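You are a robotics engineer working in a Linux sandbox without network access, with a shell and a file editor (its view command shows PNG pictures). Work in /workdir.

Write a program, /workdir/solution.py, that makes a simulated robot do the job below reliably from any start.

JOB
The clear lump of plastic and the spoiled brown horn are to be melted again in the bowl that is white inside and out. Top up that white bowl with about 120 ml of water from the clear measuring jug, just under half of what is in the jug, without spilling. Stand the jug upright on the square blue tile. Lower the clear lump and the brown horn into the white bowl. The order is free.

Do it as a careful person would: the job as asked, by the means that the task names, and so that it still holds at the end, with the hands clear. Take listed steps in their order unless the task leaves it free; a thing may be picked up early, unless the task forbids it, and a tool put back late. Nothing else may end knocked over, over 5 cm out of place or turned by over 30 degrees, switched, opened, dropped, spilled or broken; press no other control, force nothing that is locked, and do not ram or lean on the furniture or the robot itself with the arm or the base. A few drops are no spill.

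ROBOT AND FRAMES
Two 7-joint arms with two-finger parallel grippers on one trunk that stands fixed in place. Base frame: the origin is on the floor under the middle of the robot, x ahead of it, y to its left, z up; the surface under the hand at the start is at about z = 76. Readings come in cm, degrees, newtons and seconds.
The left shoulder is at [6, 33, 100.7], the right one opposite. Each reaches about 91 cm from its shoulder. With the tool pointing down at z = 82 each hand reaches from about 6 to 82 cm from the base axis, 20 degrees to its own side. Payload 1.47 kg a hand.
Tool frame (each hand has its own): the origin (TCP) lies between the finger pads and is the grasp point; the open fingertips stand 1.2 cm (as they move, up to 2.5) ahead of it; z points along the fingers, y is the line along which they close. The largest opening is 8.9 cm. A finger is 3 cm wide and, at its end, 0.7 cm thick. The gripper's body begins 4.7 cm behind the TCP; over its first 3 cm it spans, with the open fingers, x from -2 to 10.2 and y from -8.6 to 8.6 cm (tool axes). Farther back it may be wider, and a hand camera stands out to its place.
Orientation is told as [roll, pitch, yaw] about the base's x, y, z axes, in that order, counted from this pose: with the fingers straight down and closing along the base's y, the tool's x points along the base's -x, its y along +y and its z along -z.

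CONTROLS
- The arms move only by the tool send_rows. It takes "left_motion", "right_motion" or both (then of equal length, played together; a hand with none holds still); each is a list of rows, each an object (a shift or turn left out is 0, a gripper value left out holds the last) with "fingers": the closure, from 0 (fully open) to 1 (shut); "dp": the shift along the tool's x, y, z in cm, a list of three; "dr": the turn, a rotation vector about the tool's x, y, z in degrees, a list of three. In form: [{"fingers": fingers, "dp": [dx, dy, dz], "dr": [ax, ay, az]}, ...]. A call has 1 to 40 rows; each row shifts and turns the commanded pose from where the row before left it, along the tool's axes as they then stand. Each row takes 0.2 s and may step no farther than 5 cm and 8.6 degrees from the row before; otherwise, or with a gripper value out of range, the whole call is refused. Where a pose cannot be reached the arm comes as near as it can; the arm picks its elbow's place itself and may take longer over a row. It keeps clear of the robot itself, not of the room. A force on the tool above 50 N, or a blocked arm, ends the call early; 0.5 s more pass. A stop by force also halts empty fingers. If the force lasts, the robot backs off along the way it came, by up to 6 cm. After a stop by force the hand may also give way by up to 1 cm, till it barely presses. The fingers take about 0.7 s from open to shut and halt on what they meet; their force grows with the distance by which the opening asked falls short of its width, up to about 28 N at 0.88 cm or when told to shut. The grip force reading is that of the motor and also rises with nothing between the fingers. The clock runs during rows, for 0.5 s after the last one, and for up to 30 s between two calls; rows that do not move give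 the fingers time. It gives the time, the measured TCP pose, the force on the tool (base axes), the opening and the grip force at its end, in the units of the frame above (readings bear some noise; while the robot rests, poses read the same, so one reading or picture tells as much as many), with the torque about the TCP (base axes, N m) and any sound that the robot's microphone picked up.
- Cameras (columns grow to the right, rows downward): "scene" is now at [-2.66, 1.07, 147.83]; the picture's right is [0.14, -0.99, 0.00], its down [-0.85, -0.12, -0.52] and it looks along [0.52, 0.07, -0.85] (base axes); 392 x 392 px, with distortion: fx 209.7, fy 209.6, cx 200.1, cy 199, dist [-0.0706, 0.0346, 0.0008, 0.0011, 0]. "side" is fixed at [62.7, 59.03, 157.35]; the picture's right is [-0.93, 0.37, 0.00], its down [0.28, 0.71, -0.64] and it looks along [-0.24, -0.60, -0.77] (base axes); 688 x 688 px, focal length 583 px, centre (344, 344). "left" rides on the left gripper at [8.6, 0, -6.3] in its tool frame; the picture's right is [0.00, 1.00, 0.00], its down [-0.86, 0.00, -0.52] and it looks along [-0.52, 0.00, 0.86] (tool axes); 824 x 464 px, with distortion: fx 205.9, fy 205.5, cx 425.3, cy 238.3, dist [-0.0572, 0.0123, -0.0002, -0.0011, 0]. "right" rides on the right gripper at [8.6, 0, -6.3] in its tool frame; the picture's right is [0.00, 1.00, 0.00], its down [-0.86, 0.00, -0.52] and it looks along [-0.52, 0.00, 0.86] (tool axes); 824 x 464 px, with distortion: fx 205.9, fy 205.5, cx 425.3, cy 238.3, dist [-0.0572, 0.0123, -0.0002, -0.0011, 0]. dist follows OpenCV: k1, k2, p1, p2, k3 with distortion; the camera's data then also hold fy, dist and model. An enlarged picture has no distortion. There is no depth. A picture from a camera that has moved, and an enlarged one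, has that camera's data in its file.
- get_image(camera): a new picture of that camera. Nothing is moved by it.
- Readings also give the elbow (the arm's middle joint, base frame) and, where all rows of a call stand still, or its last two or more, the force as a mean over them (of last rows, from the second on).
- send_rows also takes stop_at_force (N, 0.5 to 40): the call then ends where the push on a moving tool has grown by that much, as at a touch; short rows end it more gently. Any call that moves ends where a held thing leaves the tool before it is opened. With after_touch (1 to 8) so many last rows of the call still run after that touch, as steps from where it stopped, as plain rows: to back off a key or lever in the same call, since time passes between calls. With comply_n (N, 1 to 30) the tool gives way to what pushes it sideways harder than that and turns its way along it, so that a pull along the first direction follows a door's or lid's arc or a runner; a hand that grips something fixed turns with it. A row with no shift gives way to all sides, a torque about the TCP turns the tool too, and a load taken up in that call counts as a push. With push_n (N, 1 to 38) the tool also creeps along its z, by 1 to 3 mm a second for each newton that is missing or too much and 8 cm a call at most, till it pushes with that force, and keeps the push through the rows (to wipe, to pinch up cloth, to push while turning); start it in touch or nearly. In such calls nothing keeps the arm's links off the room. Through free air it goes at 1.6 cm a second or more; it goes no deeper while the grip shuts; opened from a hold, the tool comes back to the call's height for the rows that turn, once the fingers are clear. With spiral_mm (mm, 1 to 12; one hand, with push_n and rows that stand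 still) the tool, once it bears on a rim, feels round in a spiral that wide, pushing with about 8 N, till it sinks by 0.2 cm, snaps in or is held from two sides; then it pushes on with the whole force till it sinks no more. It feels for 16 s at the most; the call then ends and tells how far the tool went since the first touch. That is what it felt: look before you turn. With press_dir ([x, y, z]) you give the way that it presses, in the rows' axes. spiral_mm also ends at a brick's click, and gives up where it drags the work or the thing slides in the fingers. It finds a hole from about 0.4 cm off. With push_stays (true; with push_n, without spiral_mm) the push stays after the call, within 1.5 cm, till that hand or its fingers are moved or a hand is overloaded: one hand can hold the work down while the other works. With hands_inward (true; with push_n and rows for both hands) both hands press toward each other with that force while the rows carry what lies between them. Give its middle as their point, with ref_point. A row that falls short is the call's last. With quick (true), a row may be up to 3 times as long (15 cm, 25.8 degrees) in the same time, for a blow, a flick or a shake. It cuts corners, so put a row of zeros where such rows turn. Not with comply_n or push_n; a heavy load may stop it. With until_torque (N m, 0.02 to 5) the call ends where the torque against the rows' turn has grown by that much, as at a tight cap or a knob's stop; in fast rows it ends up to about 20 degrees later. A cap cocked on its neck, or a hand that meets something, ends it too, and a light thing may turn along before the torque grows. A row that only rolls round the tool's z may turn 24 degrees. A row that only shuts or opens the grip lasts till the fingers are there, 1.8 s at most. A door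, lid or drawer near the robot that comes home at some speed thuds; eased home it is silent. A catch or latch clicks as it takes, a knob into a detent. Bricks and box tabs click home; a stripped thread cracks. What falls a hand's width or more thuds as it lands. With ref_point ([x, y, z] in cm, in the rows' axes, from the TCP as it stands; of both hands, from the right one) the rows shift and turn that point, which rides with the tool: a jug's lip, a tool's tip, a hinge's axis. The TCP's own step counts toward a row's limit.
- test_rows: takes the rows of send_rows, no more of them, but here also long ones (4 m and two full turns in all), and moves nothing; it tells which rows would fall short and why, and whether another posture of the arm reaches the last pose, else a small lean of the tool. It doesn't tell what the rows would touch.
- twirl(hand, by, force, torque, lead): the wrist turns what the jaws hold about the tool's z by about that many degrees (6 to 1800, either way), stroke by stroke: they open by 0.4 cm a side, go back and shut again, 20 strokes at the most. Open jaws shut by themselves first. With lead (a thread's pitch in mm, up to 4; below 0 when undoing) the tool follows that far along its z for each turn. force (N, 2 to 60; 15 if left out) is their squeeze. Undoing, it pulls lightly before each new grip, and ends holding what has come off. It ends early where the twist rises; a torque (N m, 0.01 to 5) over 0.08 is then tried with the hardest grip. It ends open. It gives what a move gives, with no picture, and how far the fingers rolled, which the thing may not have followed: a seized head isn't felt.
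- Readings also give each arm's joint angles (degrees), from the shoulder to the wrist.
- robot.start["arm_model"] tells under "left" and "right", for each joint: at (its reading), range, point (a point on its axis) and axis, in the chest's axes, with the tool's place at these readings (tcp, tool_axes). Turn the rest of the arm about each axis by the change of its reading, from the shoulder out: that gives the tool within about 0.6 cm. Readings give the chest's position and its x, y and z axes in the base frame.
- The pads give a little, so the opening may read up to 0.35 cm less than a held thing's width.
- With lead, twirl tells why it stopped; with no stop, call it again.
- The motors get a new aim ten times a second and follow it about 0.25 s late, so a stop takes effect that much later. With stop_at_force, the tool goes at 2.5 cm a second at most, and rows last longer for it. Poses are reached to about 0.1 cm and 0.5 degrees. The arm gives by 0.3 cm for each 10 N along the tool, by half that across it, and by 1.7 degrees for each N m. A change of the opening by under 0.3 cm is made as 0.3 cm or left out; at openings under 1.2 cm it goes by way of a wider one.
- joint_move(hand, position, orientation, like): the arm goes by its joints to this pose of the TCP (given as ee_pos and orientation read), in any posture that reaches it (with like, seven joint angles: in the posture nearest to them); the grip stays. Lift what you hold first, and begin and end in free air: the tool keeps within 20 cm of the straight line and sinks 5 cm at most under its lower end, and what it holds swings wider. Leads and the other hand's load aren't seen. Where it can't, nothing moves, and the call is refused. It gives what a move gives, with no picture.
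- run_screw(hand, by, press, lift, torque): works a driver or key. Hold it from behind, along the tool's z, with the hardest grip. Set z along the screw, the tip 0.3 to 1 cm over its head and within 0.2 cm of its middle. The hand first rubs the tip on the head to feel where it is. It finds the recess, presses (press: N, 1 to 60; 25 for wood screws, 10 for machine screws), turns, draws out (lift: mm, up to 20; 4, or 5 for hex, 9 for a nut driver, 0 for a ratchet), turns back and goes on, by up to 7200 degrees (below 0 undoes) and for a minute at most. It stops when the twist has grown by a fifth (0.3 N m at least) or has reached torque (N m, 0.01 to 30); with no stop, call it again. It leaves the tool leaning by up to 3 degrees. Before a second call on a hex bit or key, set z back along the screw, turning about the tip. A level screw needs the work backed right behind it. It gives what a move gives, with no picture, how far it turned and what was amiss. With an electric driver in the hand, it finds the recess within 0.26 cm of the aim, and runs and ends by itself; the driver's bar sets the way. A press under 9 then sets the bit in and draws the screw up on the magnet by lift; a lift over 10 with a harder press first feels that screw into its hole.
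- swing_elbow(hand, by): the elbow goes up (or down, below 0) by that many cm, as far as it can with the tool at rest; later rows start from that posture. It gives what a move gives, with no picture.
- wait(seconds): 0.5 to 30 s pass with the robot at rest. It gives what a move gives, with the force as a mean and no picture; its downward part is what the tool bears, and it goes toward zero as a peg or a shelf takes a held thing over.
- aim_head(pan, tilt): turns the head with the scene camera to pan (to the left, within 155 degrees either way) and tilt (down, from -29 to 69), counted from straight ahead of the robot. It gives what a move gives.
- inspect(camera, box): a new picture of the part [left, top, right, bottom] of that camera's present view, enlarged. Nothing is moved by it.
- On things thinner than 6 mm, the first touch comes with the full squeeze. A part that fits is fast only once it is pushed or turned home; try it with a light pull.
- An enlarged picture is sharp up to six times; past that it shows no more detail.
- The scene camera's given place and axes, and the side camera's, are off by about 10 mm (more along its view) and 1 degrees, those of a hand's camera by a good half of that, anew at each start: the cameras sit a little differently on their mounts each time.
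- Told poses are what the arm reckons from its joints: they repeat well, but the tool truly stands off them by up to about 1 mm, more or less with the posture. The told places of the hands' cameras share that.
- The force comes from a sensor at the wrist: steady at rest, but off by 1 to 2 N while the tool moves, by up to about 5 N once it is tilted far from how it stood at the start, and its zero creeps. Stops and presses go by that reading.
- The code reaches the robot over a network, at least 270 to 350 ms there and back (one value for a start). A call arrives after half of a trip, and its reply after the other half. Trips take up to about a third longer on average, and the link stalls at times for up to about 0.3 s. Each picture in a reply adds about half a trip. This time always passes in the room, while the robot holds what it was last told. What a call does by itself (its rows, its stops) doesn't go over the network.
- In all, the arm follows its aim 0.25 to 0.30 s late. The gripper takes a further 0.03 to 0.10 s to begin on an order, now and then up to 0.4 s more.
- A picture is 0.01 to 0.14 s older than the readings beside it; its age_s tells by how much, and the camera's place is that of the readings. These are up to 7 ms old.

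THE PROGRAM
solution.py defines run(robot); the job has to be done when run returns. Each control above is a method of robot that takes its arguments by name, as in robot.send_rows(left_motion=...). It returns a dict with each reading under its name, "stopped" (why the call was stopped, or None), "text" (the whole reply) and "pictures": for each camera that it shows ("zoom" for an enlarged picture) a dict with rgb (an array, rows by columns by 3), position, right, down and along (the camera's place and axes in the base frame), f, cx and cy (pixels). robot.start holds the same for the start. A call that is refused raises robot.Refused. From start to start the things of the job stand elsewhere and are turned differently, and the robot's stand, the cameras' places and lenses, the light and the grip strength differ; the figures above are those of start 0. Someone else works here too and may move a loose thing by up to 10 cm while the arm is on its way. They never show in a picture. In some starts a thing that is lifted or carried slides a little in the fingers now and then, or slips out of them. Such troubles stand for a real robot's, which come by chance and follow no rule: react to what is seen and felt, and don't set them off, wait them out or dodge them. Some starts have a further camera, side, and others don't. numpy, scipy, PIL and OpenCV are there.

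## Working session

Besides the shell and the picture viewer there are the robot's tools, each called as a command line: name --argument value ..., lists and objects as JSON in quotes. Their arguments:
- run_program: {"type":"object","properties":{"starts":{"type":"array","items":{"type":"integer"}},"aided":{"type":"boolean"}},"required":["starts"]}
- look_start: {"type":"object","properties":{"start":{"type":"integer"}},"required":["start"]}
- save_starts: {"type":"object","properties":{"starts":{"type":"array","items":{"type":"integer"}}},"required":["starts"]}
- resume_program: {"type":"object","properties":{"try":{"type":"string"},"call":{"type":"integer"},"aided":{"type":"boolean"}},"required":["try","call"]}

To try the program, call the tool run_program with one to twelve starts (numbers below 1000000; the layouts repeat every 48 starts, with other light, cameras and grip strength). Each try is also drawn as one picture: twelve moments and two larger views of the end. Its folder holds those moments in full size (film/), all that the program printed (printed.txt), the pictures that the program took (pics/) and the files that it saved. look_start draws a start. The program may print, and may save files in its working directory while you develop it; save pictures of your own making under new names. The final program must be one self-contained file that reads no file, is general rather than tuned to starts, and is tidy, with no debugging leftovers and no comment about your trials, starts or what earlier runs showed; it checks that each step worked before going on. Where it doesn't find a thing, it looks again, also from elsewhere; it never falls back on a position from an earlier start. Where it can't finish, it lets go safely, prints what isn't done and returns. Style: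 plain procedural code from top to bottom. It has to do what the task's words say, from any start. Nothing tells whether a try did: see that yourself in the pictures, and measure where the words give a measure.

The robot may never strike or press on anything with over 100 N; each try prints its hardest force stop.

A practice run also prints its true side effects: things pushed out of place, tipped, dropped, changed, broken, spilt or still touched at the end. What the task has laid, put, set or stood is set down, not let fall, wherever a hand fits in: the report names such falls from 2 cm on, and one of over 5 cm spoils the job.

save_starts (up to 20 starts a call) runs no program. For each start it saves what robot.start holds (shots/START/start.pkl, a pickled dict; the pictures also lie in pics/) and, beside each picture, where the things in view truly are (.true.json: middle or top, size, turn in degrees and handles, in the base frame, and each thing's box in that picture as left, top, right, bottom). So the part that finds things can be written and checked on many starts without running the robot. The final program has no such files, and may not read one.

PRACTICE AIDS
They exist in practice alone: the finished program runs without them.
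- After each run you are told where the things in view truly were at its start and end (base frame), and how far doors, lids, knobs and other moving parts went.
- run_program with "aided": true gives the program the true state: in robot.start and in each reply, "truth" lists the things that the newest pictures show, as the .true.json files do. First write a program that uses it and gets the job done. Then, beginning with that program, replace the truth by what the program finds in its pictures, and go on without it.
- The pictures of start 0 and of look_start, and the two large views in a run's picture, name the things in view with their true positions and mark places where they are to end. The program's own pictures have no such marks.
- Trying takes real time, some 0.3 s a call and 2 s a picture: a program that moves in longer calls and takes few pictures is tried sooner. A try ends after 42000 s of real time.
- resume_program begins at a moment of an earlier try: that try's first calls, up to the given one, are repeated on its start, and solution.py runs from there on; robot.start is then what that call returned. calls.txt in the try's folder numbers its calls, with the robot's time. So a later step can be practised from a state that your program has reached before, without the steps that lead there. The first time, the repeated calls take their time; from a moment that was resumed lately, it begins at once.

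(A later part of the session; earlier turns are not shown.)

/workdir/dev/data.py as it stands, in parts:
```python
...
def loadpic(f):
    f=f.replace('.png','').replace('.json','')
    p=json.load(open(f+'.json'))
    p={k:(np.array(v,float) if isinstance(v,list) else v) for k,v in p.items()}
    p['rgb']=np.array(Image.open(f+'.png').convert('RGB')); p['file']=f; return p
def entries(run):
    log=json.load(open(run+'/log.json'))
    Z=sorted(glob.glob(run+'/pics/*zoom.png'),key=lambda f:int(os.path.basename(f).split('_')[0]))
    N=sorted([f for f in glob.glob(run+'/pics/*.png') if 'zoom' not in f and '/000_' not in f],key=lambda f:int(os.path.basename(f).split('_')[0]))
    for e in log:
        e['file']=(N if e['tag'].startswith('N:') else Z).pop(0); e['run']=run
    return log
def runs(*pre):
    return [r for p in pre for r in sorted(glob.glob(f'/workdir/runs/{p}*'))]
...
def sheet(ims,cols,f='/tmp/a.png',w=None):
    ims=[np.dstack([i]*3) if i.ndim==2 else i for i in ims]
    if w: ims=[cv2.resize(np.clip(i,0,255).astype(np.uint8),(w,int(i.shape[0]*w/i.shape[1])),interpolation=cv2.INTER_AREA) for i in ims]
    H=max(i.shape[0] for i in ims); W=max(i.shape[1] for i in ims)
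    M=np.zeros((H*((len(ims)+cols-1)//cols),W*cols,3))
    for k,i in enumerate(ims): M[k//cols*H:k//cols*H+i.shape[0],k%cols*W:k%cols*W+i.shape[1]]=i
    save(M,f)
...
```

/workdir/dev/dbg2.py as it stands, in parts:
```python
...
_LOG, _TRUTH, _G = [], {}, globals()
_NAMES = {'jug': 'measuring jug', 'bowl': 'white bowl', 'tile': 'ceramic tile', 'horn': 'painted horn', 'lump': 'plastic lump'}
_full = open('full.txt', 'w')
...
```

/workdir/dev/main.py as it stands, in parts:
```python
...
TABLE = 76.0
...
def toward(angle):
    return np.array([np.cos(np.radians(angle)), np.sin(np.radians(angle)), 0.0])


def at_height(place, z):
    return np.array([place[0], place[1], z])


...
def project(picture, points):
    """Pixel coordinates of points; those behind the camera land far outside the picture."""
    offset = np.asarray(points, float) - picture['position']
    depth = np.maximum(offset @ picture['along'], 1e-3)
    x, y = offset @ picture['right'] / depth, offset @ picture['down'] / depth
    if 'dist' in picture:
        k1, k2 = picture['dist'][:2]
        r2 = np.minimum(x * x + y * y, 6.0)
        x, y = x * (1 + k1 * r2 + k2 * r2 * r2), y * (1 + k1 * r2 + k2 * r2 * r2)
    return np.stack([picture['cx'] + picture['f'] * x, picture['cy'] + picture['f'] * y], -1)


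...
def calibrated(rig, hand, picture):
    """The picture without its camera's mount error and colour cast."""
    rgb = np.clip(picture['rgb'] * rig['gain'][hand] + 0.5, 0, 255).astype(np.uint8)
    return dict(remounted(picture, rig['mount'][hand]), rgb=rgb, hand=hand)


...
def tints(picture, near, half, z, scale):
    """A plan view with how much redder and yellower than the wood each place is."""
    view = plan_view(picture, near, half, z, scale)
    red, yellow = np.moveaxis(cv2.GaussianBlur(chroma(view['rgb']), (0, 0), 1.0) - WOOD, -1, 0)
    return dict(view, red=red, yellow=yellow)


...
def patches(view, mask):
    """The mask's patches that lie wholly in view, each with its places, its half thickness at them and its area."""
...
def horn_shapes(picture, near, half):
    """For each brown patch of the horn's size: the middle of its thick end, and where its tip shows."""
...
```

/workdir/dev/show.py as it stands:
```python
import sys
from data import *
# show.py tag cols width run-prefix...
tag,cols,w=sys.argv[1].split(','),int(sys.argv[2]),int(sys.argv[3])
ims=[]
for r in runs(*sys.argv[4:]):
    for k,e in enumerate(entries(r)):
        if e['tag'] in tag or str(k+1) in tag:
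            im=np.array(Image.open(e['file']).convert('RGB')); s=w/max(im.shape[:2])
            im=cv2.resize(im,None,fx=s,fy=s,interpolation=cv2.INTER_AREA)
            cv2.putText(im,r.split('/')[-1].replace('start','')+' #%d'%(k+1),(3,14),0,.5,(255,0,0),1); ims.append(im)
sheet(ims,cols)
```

```bash
cd /workdir; grep -v "put_camera\|look" runs/012_start21/full.txt | cut -c1-150; echo; grep -v "put_camera\|look" runs/012_start27/full.txt | cut -c1-190 | head -60
```

```text
  move 5 park r True [30.0,-58.0,112.0] [-2,-31,-32,115,-15,91,3] w 8.88
jug: err 0.2 0.80 water 262.39 off tile 32.20 pics 3
stock horn 0.4 lump 0.2 bowl 0.5 tile 0.1 1 [-0.0,-0.0,-0.8,0.4,0.1,-0.3] [0.1,-0.0,0.5,0.1,-0.0,-0.4]
  move 21 go_over l True [36.8,-0.3,96.9] [62,13,-22,100,15,88,24] w 6.00
  move 22 pinch l True [36.9,-0.2,88.0] [64,19,-24,108,18,76,20] w 6.00
  move 24 shift_height l True [36.9,-0.1,79.0] [61,28,-21,112,22,64,15] w 6.00
pinch lump l True at [36.4,-0.1] err 0.2 z 79.30 lean 21 w 0.19
  move 26 carry l True [67.3,20.0,87.5] [34,39,-30,82,20,64,-13] w 0.07
  move 27 rise l True [67.3,19.9,97.0] [33,36,-32,72,19,78,-11] w 0.07
  move 35 go_over l True [29.1,-16.4,97.0] [75,15,-12,98,3,68,48] w 6.00
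  move 36 pinch l True [29.2,-16.4,88.1] [74,20,-10,107,4,54,47] w 6.00
pinch horn l False at [29.1,-16.3] err 1.8 z 88.07 lean 0 w 6.00
  move 38 rise l True [29.1,-16.3,97.0] [74,14,-10,99,2,67,48] w 6.00
  move 43 go_over l True [29.9,-18.0,96.9] [75,18,-11,93,4,69,49] w 6.00
  move 44 pinch l True [30.2,-18.1,88.1] [73,23,-10,101,5,56,48] w 6.00
  move 46 shift_height l True [30.2,-18.1,79.2] [74,31,-10,105,8,44,46] w 6.00
pinch horn l True at [30.1,-18.0] err 0.2 z 79.23 lean 0 w 3.19
  move 48 carry l True [66.5,16.9,87.6] [30,37,-21,83,14,63,-7] w 3.17
bowl check [0.53] ['0.2']
  move 50 shift_height l True [66.4,16.8,84.9] [31,39,-22,85,16,60,-8] w 3.17
  move 51 shift_height l False [66.4,16.8,80.3] [30,42,-20,86,17,54,-8] w 3.17
  touch set_down 1.23 w 3.17
  move 53 rise l True [66.4,16.9,97.0] [30,33,-22,73,12,76,-5] w 4.39
jug: err 0.2 0.80 water 262.39 off tile 32.19 pics 3
  move 64 go_over l True [20.2,3.1,97.4] [36,-32,26,143,12,66,142] w 4.13
  move 65 take_jug l True [20.1,3.1,93.9] [36,-31,28,147,13,59,142] w 4.13
jug check 0.26 1.25
  move 67 take_jug l True [20.2,3.0,88.4] [35,-25,32,153,14,47,143] w 4.13
  move 69 carry_jug l True [20.2,3.2,98.0] [36,-32,26,142,12,67,141] w 0.60
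  move 71 carry_jug l True [64.1,28.4,98.3] [9,18,-5,92,2,66,80] w 0.60
bowl check [0.34] ['0.1']
  move 73 carry_jug l True [63.7,27.1,94.2] [36,28,-15,98,-51,72,122] w 0.60
  move 74 carry_jug l True [63.4,25.9,92.3] [42,36,-16,95,-58,79,129] w 0.60
  move 76 carry_jug l True [64.0,28.5,98.0] [11,19,-8,92,3,67,79] w 0.60
  move 78 carry_jug l True [32.5,-22.9,98.1] [50,27,20,81,-10,70,95] w 0.55
tile check 0.34 0.3
  move 80 shift_height l True [32.7,-22.8,92.3] [50,29,19,87,-10,62,96] w 0.55
  move 81 shift_height l False [32.6,-22.9,89.4] [50,30,18,90,-11,57,97] w 0.55
  touch stand_jug 1.13 w 0.55
  move 83 shift_height l True [32.6,-22.9,97.3] [50,27,19,82,-9,68,95] w 4.20
jug: err 0.2 1.10 water 120.79 off tile 0.22 pics 3
  move 90 park l True [48.0,44.9,110.1] [-11,-8,-5,104,-1,84,-15] w 4.20
calls 90 pics 26

  move 5 park r True [30.1,-58.1,111.9] [20,-40,-43,114,-26,96,15] w 8.88
jug: err 0.2 -0.50 water 259.18 off tile 39.88 pics 3
stock horn 0.3 lump 0.2 bowl 0.4 tile 0.1 1 [-0.6,-0.2,-0.2,-0.3,0.6,-0.6] [0.4,0.1,-1.3,0.3,0.1,0.1]
  move 21 go_over l True [47.1,0.0,97.0] [51,37,-33,71,34,106,-152] w 5.99
  move 22 pinch l True [47.1,0.1,88.1] [53,41,-33,80,36,95,-157] w 5.99
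  move 24 shift_height l True [47.2,0.2,79.1] [52,48,-31,84,39,86,-161] w 5.99
pinch lump l False at [46.5,-0.0] err 0.0 z 79.33 lean 32 w 5.97
  move 27 rise l True [47.2,0.1,96.7] [50,37,-31,70,33,106,-152] w 5.97
  move 32 go_over l True [46.9,-0.2,96.9] [53,35,-36,74,37,104,-148] w 5.97
  move 33 pinch l True [46.9,-0.2,88.0] [55,39,-36,83,40,94,-154] w 5.97
  move 35 shift_height l True [47.0,-0.3,79.0] [54,47,-33,86,43,85,-158] w 5.97
pinch lump l True at [46.3,-0.3] err 0.1 z 79.28 lean 32 w 0.24
  move 37 carry l True [77.8,16.8,87.6] [43,64,-60,62,58,65,-24] w 0.11
  move 38 rise l True [75.3,17.3,97.1] [46,55,-65,63,54,73,-23] w 0.11
  move 46 go_over l True [46.6,-9.6,97.0] [96,50,-78,82,48,87,16] w 5.97
  move 47 pinch l True [46.6,-9.6,88.1] [98,55,-75,92,55,76,12] w 5.97
  move 49 shift_height l True [46.7,-9.6,79.1] [96,62,-68,95,62,68,9] w 5.97
pinch horn l False at [46.6,-9.6] err 0.4 z 79.12 lean 1 w 5.99
  move 52 rise l True [46.8,-9.7,97.0] [96,50,-80,83,50,86,15] w 5.99
  move 59 go_over l True [42.0,-5.9,97.0] [112,44,-87,99,45,82,7] w 5.99
  move 60 pinch l True [42.0,-5.9,88.0] [110,49,-80,107,52,71,3] w 5.99
  move 62 shift_height l True [42.0,-5.9,79.1] [106,55,-70,110,60,63,-1] w 5.99
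pinch horn l True at [42.0,-5.8] err 0.5 z 79.15 lean 0 w 3.21
  move 64 carry l True [77.0,13.9,87.9] [47,65,-64,62,62,67,-22] w 3.21
bowl check [0.6] ['0.3']
  move 66 shift_height l True [77.0,13.7,84.9] [47,67,-62,64,63,64,-23] w 3.21
  move 67 shift_height l False [77.0,13.8,80.4] [47,71,-61,65,66,60,-25] w 3.21
  touch set_down 1.28 w 3.21
  move 69 rise l True [74.7,14.5,96.9] [50,56,-68,64,56,74,-22] w 4.48
jug: err 0.1 -0.50 water 259.18 off tile 39.91 pics 3
  move 80 go_over l True [39.5,5.7,97.7] [154,13,-118,121,10,67,-149] w 4.21
  move 81 take_jug l True [39.4,5.9,94.1] [154,10,-116,126,7,61,-146] w 4.21
jug check 0.13 0.62
  move 83 take_jug l True [39.4,5.8,88.6] [150,-1,-110,130,-5,52,-137] w 4.21
  move 85 carry_jug l True [39.5,5.9,98.1] [152,15,-117,121,12,68,-151] w 0.59
  move 87 carry_jug l True [70.6,26.0,98.1] [161,-42,-139,64,-24,80,54] w 0.59
bowl check [0.11] ['0.2']
  move 89 carry_jug l True [81.3,24.3,94.2] [164,-48,-134,81,-99,58,101] w 0.59
  move 90 carry_jug l True [80.3,23.4,92.3] [163,-52,-129,89,-122,70,116] w 0.59
  move 92 carry_jug l True [70.6,26.0,98.1] [149,-60,-99,62,-58,93,67] w 0.59
  test jug_route left hand would fall short: row 1, 2 (row 1: joint 1 at its end (1 is at the shoulder); short by 15.8 cm and 1.0 degrees; another posture of the arm reaches the last pose)
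  test jug_route left hand would fall short: row 1, 2 (row 1: joint 1 at its end (1 is at the shoulder); short by 16.5 cm and 2.0 degrees; another posture of the arm reaches the last pose)
  test jug_route left hand would fall short: row 1, 2 (row 1: joint 1 at its end (1 is at the shoulder); short by 15.5 cm and 3.0 degrees; another posture of the arm reaches the last pose)
  test jug_route left hand would fall short: row 1, 2 (row 1: joint 1 at its end (1 is at the shoulder); short by 17.4 cm and 4.0 degrees; another posture of the arm reaches the last pose)
  test jug_route left hand would fall short: row 1, 2 (row 1: joint 1 at its end (1 is at the shoulder); short by 15.5 cm and 7.0 degrees; another posture of the arm reaches the last pose)
swing_elbow 12.00 [148.6,-60.0,-99.3,62.1,-57.8,93.2,66.6]
  test jug_route left hand would fall short: row 1, 2 (row 1: joint 1 at its end (1 is at the shoulder); short by 15.6 cm and 1.0 degrees; another posture of the arm reaches the last pose)
  test jug_route left hand would fall short: row 1, 2 (row 1: joint 1 at its end (1 is at the shoulder); short by 16.6 cm and 2.0 degrees; another posture of the arm reaches the last pose)
  test jug_route left hand would fall short: row 1, 2 (row 1: joint 1 at its end (1 is at the shoulder); short by 15.6 cm and 4.0 degrees; another posture of the arm reaches the last pose)
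  test jug_route left hand would fall short: row 1, 2 (row 1: joint 1 at its end (1 is at the shoulder); short by 17.4 cm and 5.0 degrees; another posture of the arm reaches the last pose)
  test jug_route left hand would fall short: row 1, 2 (row 1: joint 1 at its end (1 is at the shoulder); short by 15.6 cm and 7.0 degrees; another posture of the arm reaches the last pose)
swing_elbow -24.00 [170.3,-99.1,-21.9,64.0,-142.7,135.6,59.8]
  test jug_route left hand would fall short: row 1, 2 (row 1: joint 1 at its end (1 is at the shoulder); short by 16.2 cm and 1.0 degrees; another posture of the arm reaches the last pose)
  test jug_route left hand would fall short: row 1, 2 (row 1: joint 1 at its end (1 is at the shoulder); short by 16.8 cm and 2.0 degrees; another posture of the arm reaches the last pose)
  test jug_route left hand would fall short: row 1, 2 (row 1: joint 1 at its end (1 is at the shoulder); short by 15.8 cm and 3.0 degrees; another posture of the arm reaches the last pose)
  test jug_route left hand would fall short: row 1, 2 (row 1: joint 1 at its end (1 is at the shoulder); short by 17.7 cm and 5.0 degrees; another posture of the arm reaches the last pose)
  test jug_route left hand would fall short: row 1, 2 (row 1: joint 1 at its end (1 is at the shoulder); short by 15.9 cm and 7.0 degrees; another posture of the arm reaches the last pose)
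  move 110 let_go l True [70.7,25.9,97.7] [171,-99,-22,63,-144,136,59] w 0.59
  move 112 carry_jug l True [36.1,16.0,98.1] [134,-98,-49,133,-68,122,128] w 0.59
  move 113 shift_height l True [36.1,16.0,91.6] [124,-97,-60,141,-73,111,124] w 0.59
```

```bash
cd /workdir/dev && python3 show.py 9,10,11,12,13,14 6 230 012_start21 012_start27 012_start16
```

```text
(no output)
```

View /tmp/a.png

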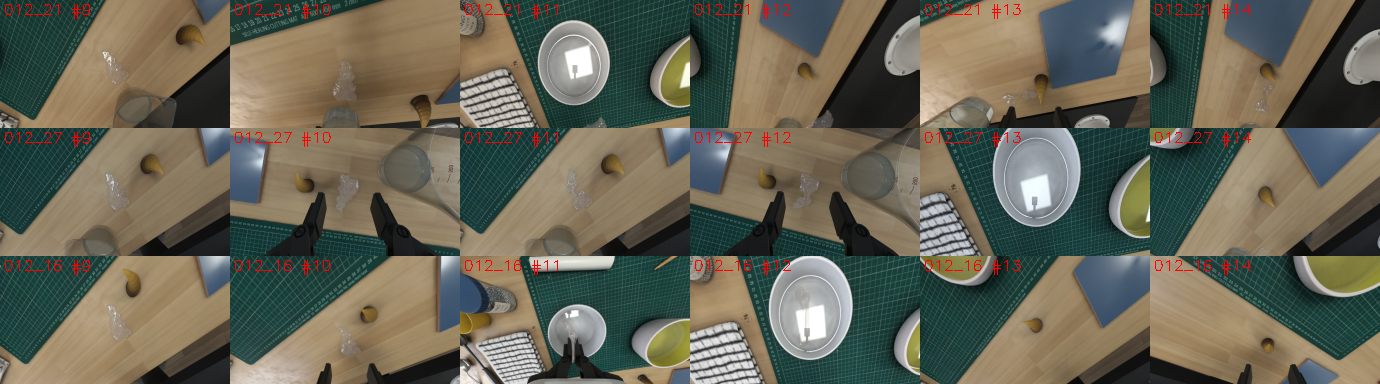

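```bash
cd /workdir/dev
python3 - <<'E'
from data import *
import collections
for r in runs('009','010'):
    print(r[-12:], collections.Counter(e['tag'] for e in entries(r)))
    break
for r in runs('010')[:1]:
    print([ (k+1,e['tag']) for k,e in enumerate(entries(r))])
E
python3 show.py 15,16,17,18 4 340 012_start16; grep -n "carry_jug\|take_jug\|go_over" ../runs/012_start16/full.txt | cut -c1-120 | sed -n 8,18p
```

```text
s/009_start0 Counter({'jug': 6, 'survey': 5, 'horn': 2, 'horn2': 2, 'N:horn up': 2, 'in bowl': 2, 'horn3': 1, 'N:over jug': 1, 'N:j gripped': 1, 'N:j lifted': 1, 'N:j beside': 1, 'N:j tipped': 1, 'N:j poured': 1, 'N:j upright': 1, 'N:j over tile': 1, 'lump': 1, 'lump2': 1, 'N:lump up': 1, 'N:lump over bowl': 1, 'N:horn over bowl': 1})
[(1, 'survey'), (2, 'survey'), (3, 'survey'), (4, 'survey'), (5, 'survey'), (6, 'horn'), (7, 'horn2'), (8, 'N:x'), (9, 'N:horn up'), (10, 'horn3'), (11, 'jug'), (12, 'jug'), (13, 'jug'), (14, 'N:over jug'), (15, 'N:j gripped'), (16, 'N:j lifted'), (17, 'N:j beside'), (18, 'N:j tipped'), (19, 'N:j poured'), (20, 'N:j upright'), (21, 'N:j over tile'), (22, 'jug'), (23, 'jug'), (24, 'jug'), (25, 'lump'), (26, 'lump2'), (27, 'N:x'), (28, 'N:lump up'), (29, 'N:lump over bowl'), (30, 'in bowl'), (31, 'horn'), (32, 'horn2'), (33, 'N:x'), (34, 'N:horn up'), (35, 'N:horn over bowl'), (36, 'in bowl')]
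118:  move 127 go_over l True [53.0,6.3,96.9] [52,15,-25,99,6,67,41] w 5.99
130:  move 139 go_over l True [41.3,45.5,97.6] [48,-38,-58,131,-29,74,3] w 4.19
131:  move 140 take_jug l True [41.3,45.2,94.2] [50,-37,-62,136,-31,68,3] w 4.19
132:  look 48 take_jug call 141
134:  move 142 take_jug l True [41.3,45.3,88.6] [53,-34,-71,140,-34,58,3] w 4.19
135:  move 144 carry_jug l True [41.2,45.2,98.1] [48,-38,-57,131,-29,74,3] w 0.59
136:  move 146 carry_jug l True [70.8,29.5,98.0] [152,-45,-128,65,-32,82,57] w 0.59
139:  move 148 carry_jug l True [81.7,28.1,94.3] [162,-48,-135,81,-98,58,101] w 0.59
140:  move 149 carry_jug l True [80.7,27.3,92.4] [162,-50,-134,89,-119,67,117] w 0.59
141:  move 151 carry_jug l True [70.7,29.2,98.1] [146,-57,-103,64,-54,91,66] w 0.59
160:  move 171 carry_jug l True [37.2,44.0,98.0] [84,-99,-48,134,-64,122,84] w 0.59
```

View /tmp/a.png

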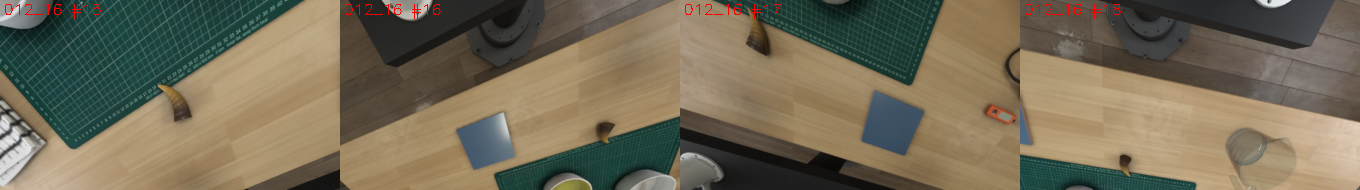

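```bash
cd /workdir/dev && cat > off.py <<'E'
from data import *
import importlib, main as M
from main import *
def pic(e):
    p=loadpic(e['file']); rig={'gain':{e['hand']:np.array(e['gain'])},'mount':{e['hand']:np.array(e['mount'])}}
    return calibrated(rig,e['hand'],p)
def T(e,name):
    t=e['truth'].get(name)
    if t is None: return None
    c=np.array(t['centre'],float)
    if name=='measuring jug': return at_height(c-1.55*toward(t['yaw']),c[2]-7.25),t['yaw']
    return c
E
python3 - <<'E'
from off import *
E=entries(runs('012_start16')[0]); ims=[]
for k in (14,20,21,22,23):
    e=E[k]; p=pic(e); t=T(e,'painted horn')
    print(k+1,e['tag'],t,np.round(p['position'],1),[(np.round(a,1),np.round(b,1)) for a,b in horn_shapes(p,t,10.0)])
    view=tints(p,t,12.0,TABLE+1.0,8); red,yellow=view['red'],view['yellow']
    dark=view['rgb'][...,0]<0.6*np.median(p['rgb'][...,0])
    brown=view['seen']&(red>-0.02)&(red<0.5)&((red+yellow>0.2)|(dark&(red>0.03)))
    for patch,places,depth,area in patches(view,brown): print('   ',round(depth.max(),2),area,round(np.percentile(yellow[patch],80),2))
    ims+=[cv2.resize(view['rgb'],None,fx=1.3,fy=1.3),cv2.resize(brown.astype(np.uint8)*255,None,fx=1.3,fy=1.3)]
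sheet(ims[::2]+ims[1::2],5)
E
```

```text
15 shape_near [54.1  6.3 77.2] [ 55.3   7.2 108.9] [(array([52.9,  6.3, 77. ]), array([57.5,  7.7, 77. ]))]
    1.25 13.25 0.31
21 shape_near [54.1  6.3 77.2] [ 54.5   6.1 108.9] [(array([52.8,  6.3, 77. ]), array([57.4,  7.6, 77. ]))]
    1.25 13.03125 0.31
22 survey [54.1  6.3 77.2] [ 37.9 -33.2 120.2] [(array([52.7,  6.1, 77. ]), array([57.4,  7.6, 77. ]))]
    1.74 20.09375 0.35
23 survey [54.1  6.3 77.2] [ 62.9 -32.9 118.2] [(array([53.8,  5.7, 77. ]), array([57.5,  7.4, 77. ]))]
    1.43 17.234375 0.4
24 survey [54.1  6.3 77.2] [ 35.2   7.9 120.9] [(array([52.3,  6.5, 77. ]), array([57.4,  7.7, 77. ]))]
    1.46 14.953125 0.28
```

View /tmp/a.png

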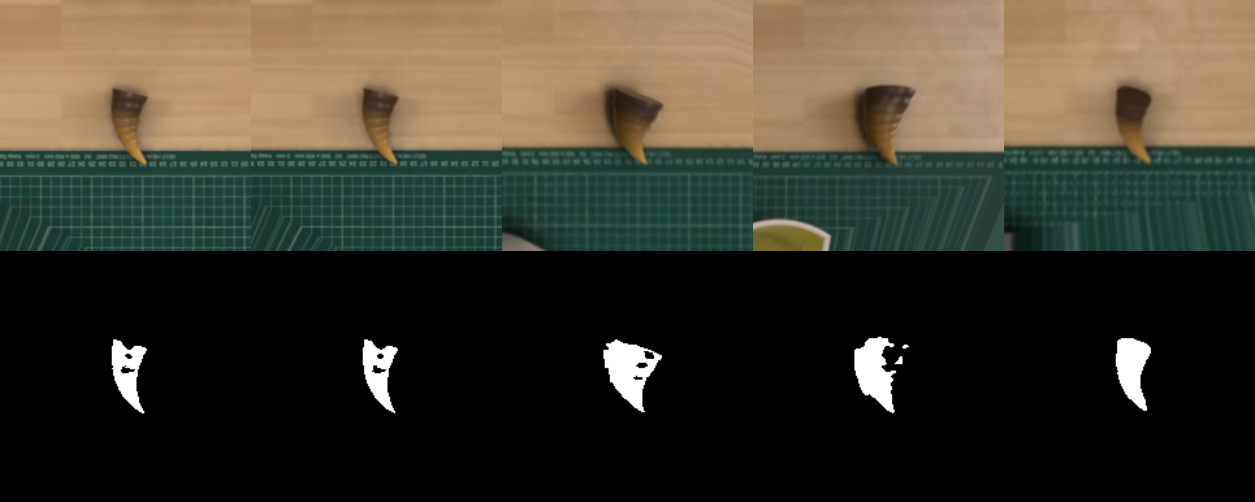

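```bash
cd /workdir/dev && sed -n 44,66p ../runs/012_start16/full.txt | cut -c1-130; python3 - <<'E'
from off import *
E=entries(runs('012_start16')[0]); ims=[]
for k in [k for k,e in enumerate(E) if k>14 and e['tag']=='shape_near'][:6]:
    e=E[k]; p=pic(e); t=np.array([54.1,6.3,77.2])
    print(k+1,e['tag'],np.round(p['position'],1),[(np.round(a,1),np.round(b,1)) for a,b in horn_shapes(p,t,10.0)])
    view=tints(p,t,12.0,TABLE+1.0,8); red,yellow=view['red'],view['yellow']
    dark=view['rgb'][...,0]<0.6*np.median(p['rgb'][...,0])
    brown=view['seen']&(red>-0.02)&(red<0.5)&((red+yellow>0.2)|(dark&(red>0.03)))
    for patch,places,depth,area in patches(view,brown): print('   ',round(depth.max(),2),area,round(np.percentile(yellow[patch],80),2))
    ims+=[cv2.resize(view['rgb'],None,fx=1.1,fy=1.1),cv2.resize(brown.astype(np.uint8)*255,None,fx=1.1,fy=1.1)]
sheet(ims[::2]+ims[1::2],6)
E
```

```text
  move 46 rise l True [53.9,6.8,97.0] [34,11,-5,104,-1,60,46] w 0.00
  move 47 put_camera l True [46.3,10.9,101.7] [32,-3,-3,112,0,71,0] w 0.00
  look 15 shape_near call 48
  move 49 put_camera r True [38.1,-27.9,113.6] [50,-33,-27,115,-15,95,-134] w 8.87
  look 16 survey call 50
  move 51 put_camera r True [46.9,-27.9,111.7] [24,-13,-15,105,-3,87,-10] w 8.87
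  look 17 survey call 52
  move 53 park r True [29.9,-58.1,112.0] [3,-32,-34,115,-17,92,5] w 8.87
  move 54 put_camera l True [36.4,18.5,113.8] [48,-27,-16,114,-7,92,-136] w 0.00
  look 18 survey call 55
  look 19 survey call 56
  move 57 put_camera l True [53.4,15.0,111.6] [30,7,-10,84,1,90,20] w 0.00
  look 20 survey call 58
  move 59 put_camera l True [45.8,10.0,101.7] [34,-4,-4,113,0,71,0] w 0.00
  look 21 shape_near call 60
  move 61 put_camera r True [46.0,-36.0,113.7] [68,-28,-53,102,-22,95,-144] w 8.87
  look 22 survey call 62
  move 63 put_camera r True [54.9,-35.9,111.7] [49,6,-56,89,4,88,-27] w 8.87
  look 23 survey call 64
  move 65 park r True [29.9,-57.9,112.1] [25,-43,-44,114,-29,99,7] w 8.87
  move 66 put_camera l True [44.4,10.4,113.7] [37,-5,-6,94,-1,90,-139] w 0.00
  look 24 survey call 67
  look 25 survey call 68
21 shape_near [ 54.5   6.1 108.9] [(array([52.8,  6.3, 77. ]), array([57.4,  7.6, 77. ]))]
    1.25 13.03125 0.31
27 shape_near [ 54.    6.4 109. ] [(array([52.9,  6.3, 77. ]), array([57.4,  7.6, 77. ]))]
    1.25 13.03125 0.31
28 shape_near [61.8  9.9 94.9] []
    0.67 5.296875 0.34
29 shape_near [ 54.3   6.6 108.9] [(array([52.9,  6.2, 77. ]), array([57.5,  7.7, 77. ]))]
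    1.25 13.25 0.31
30 shape_near [61.4 10.1 94.8] []
    0.76 5.4375 0.34
31 shape_near [ 53.9   6.4 108.9] [(array([52.9,  6.3, 77. ]), array([57.4,  7.6, 77. ]))]
    1.31 13.203125 0.32
```

View /tmp/a.png

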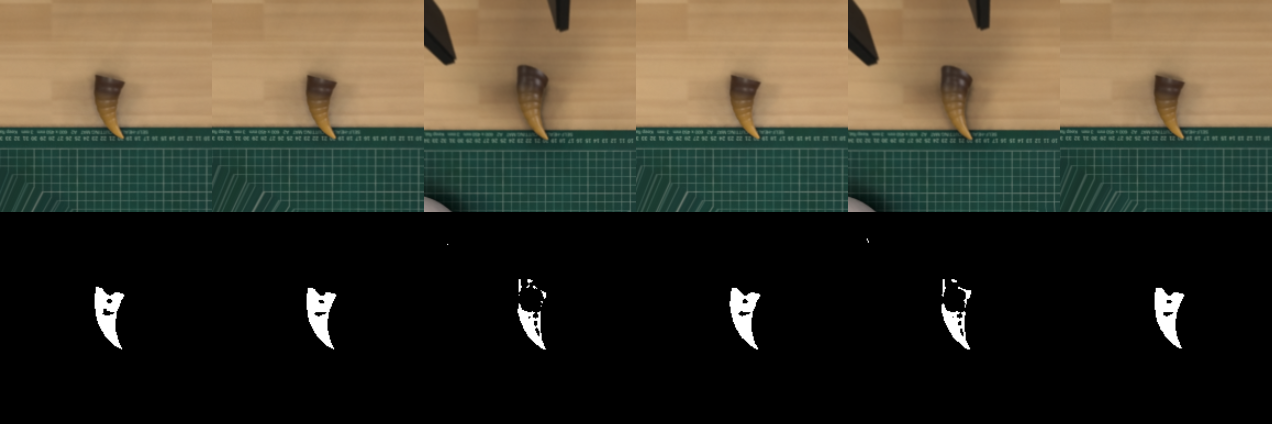

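```bash
cd /workdir/dev; python3 show.py "N:j poured" 2 700 009_start0 010_start15 010_start21 010_start9
```

```text
(no output)
```

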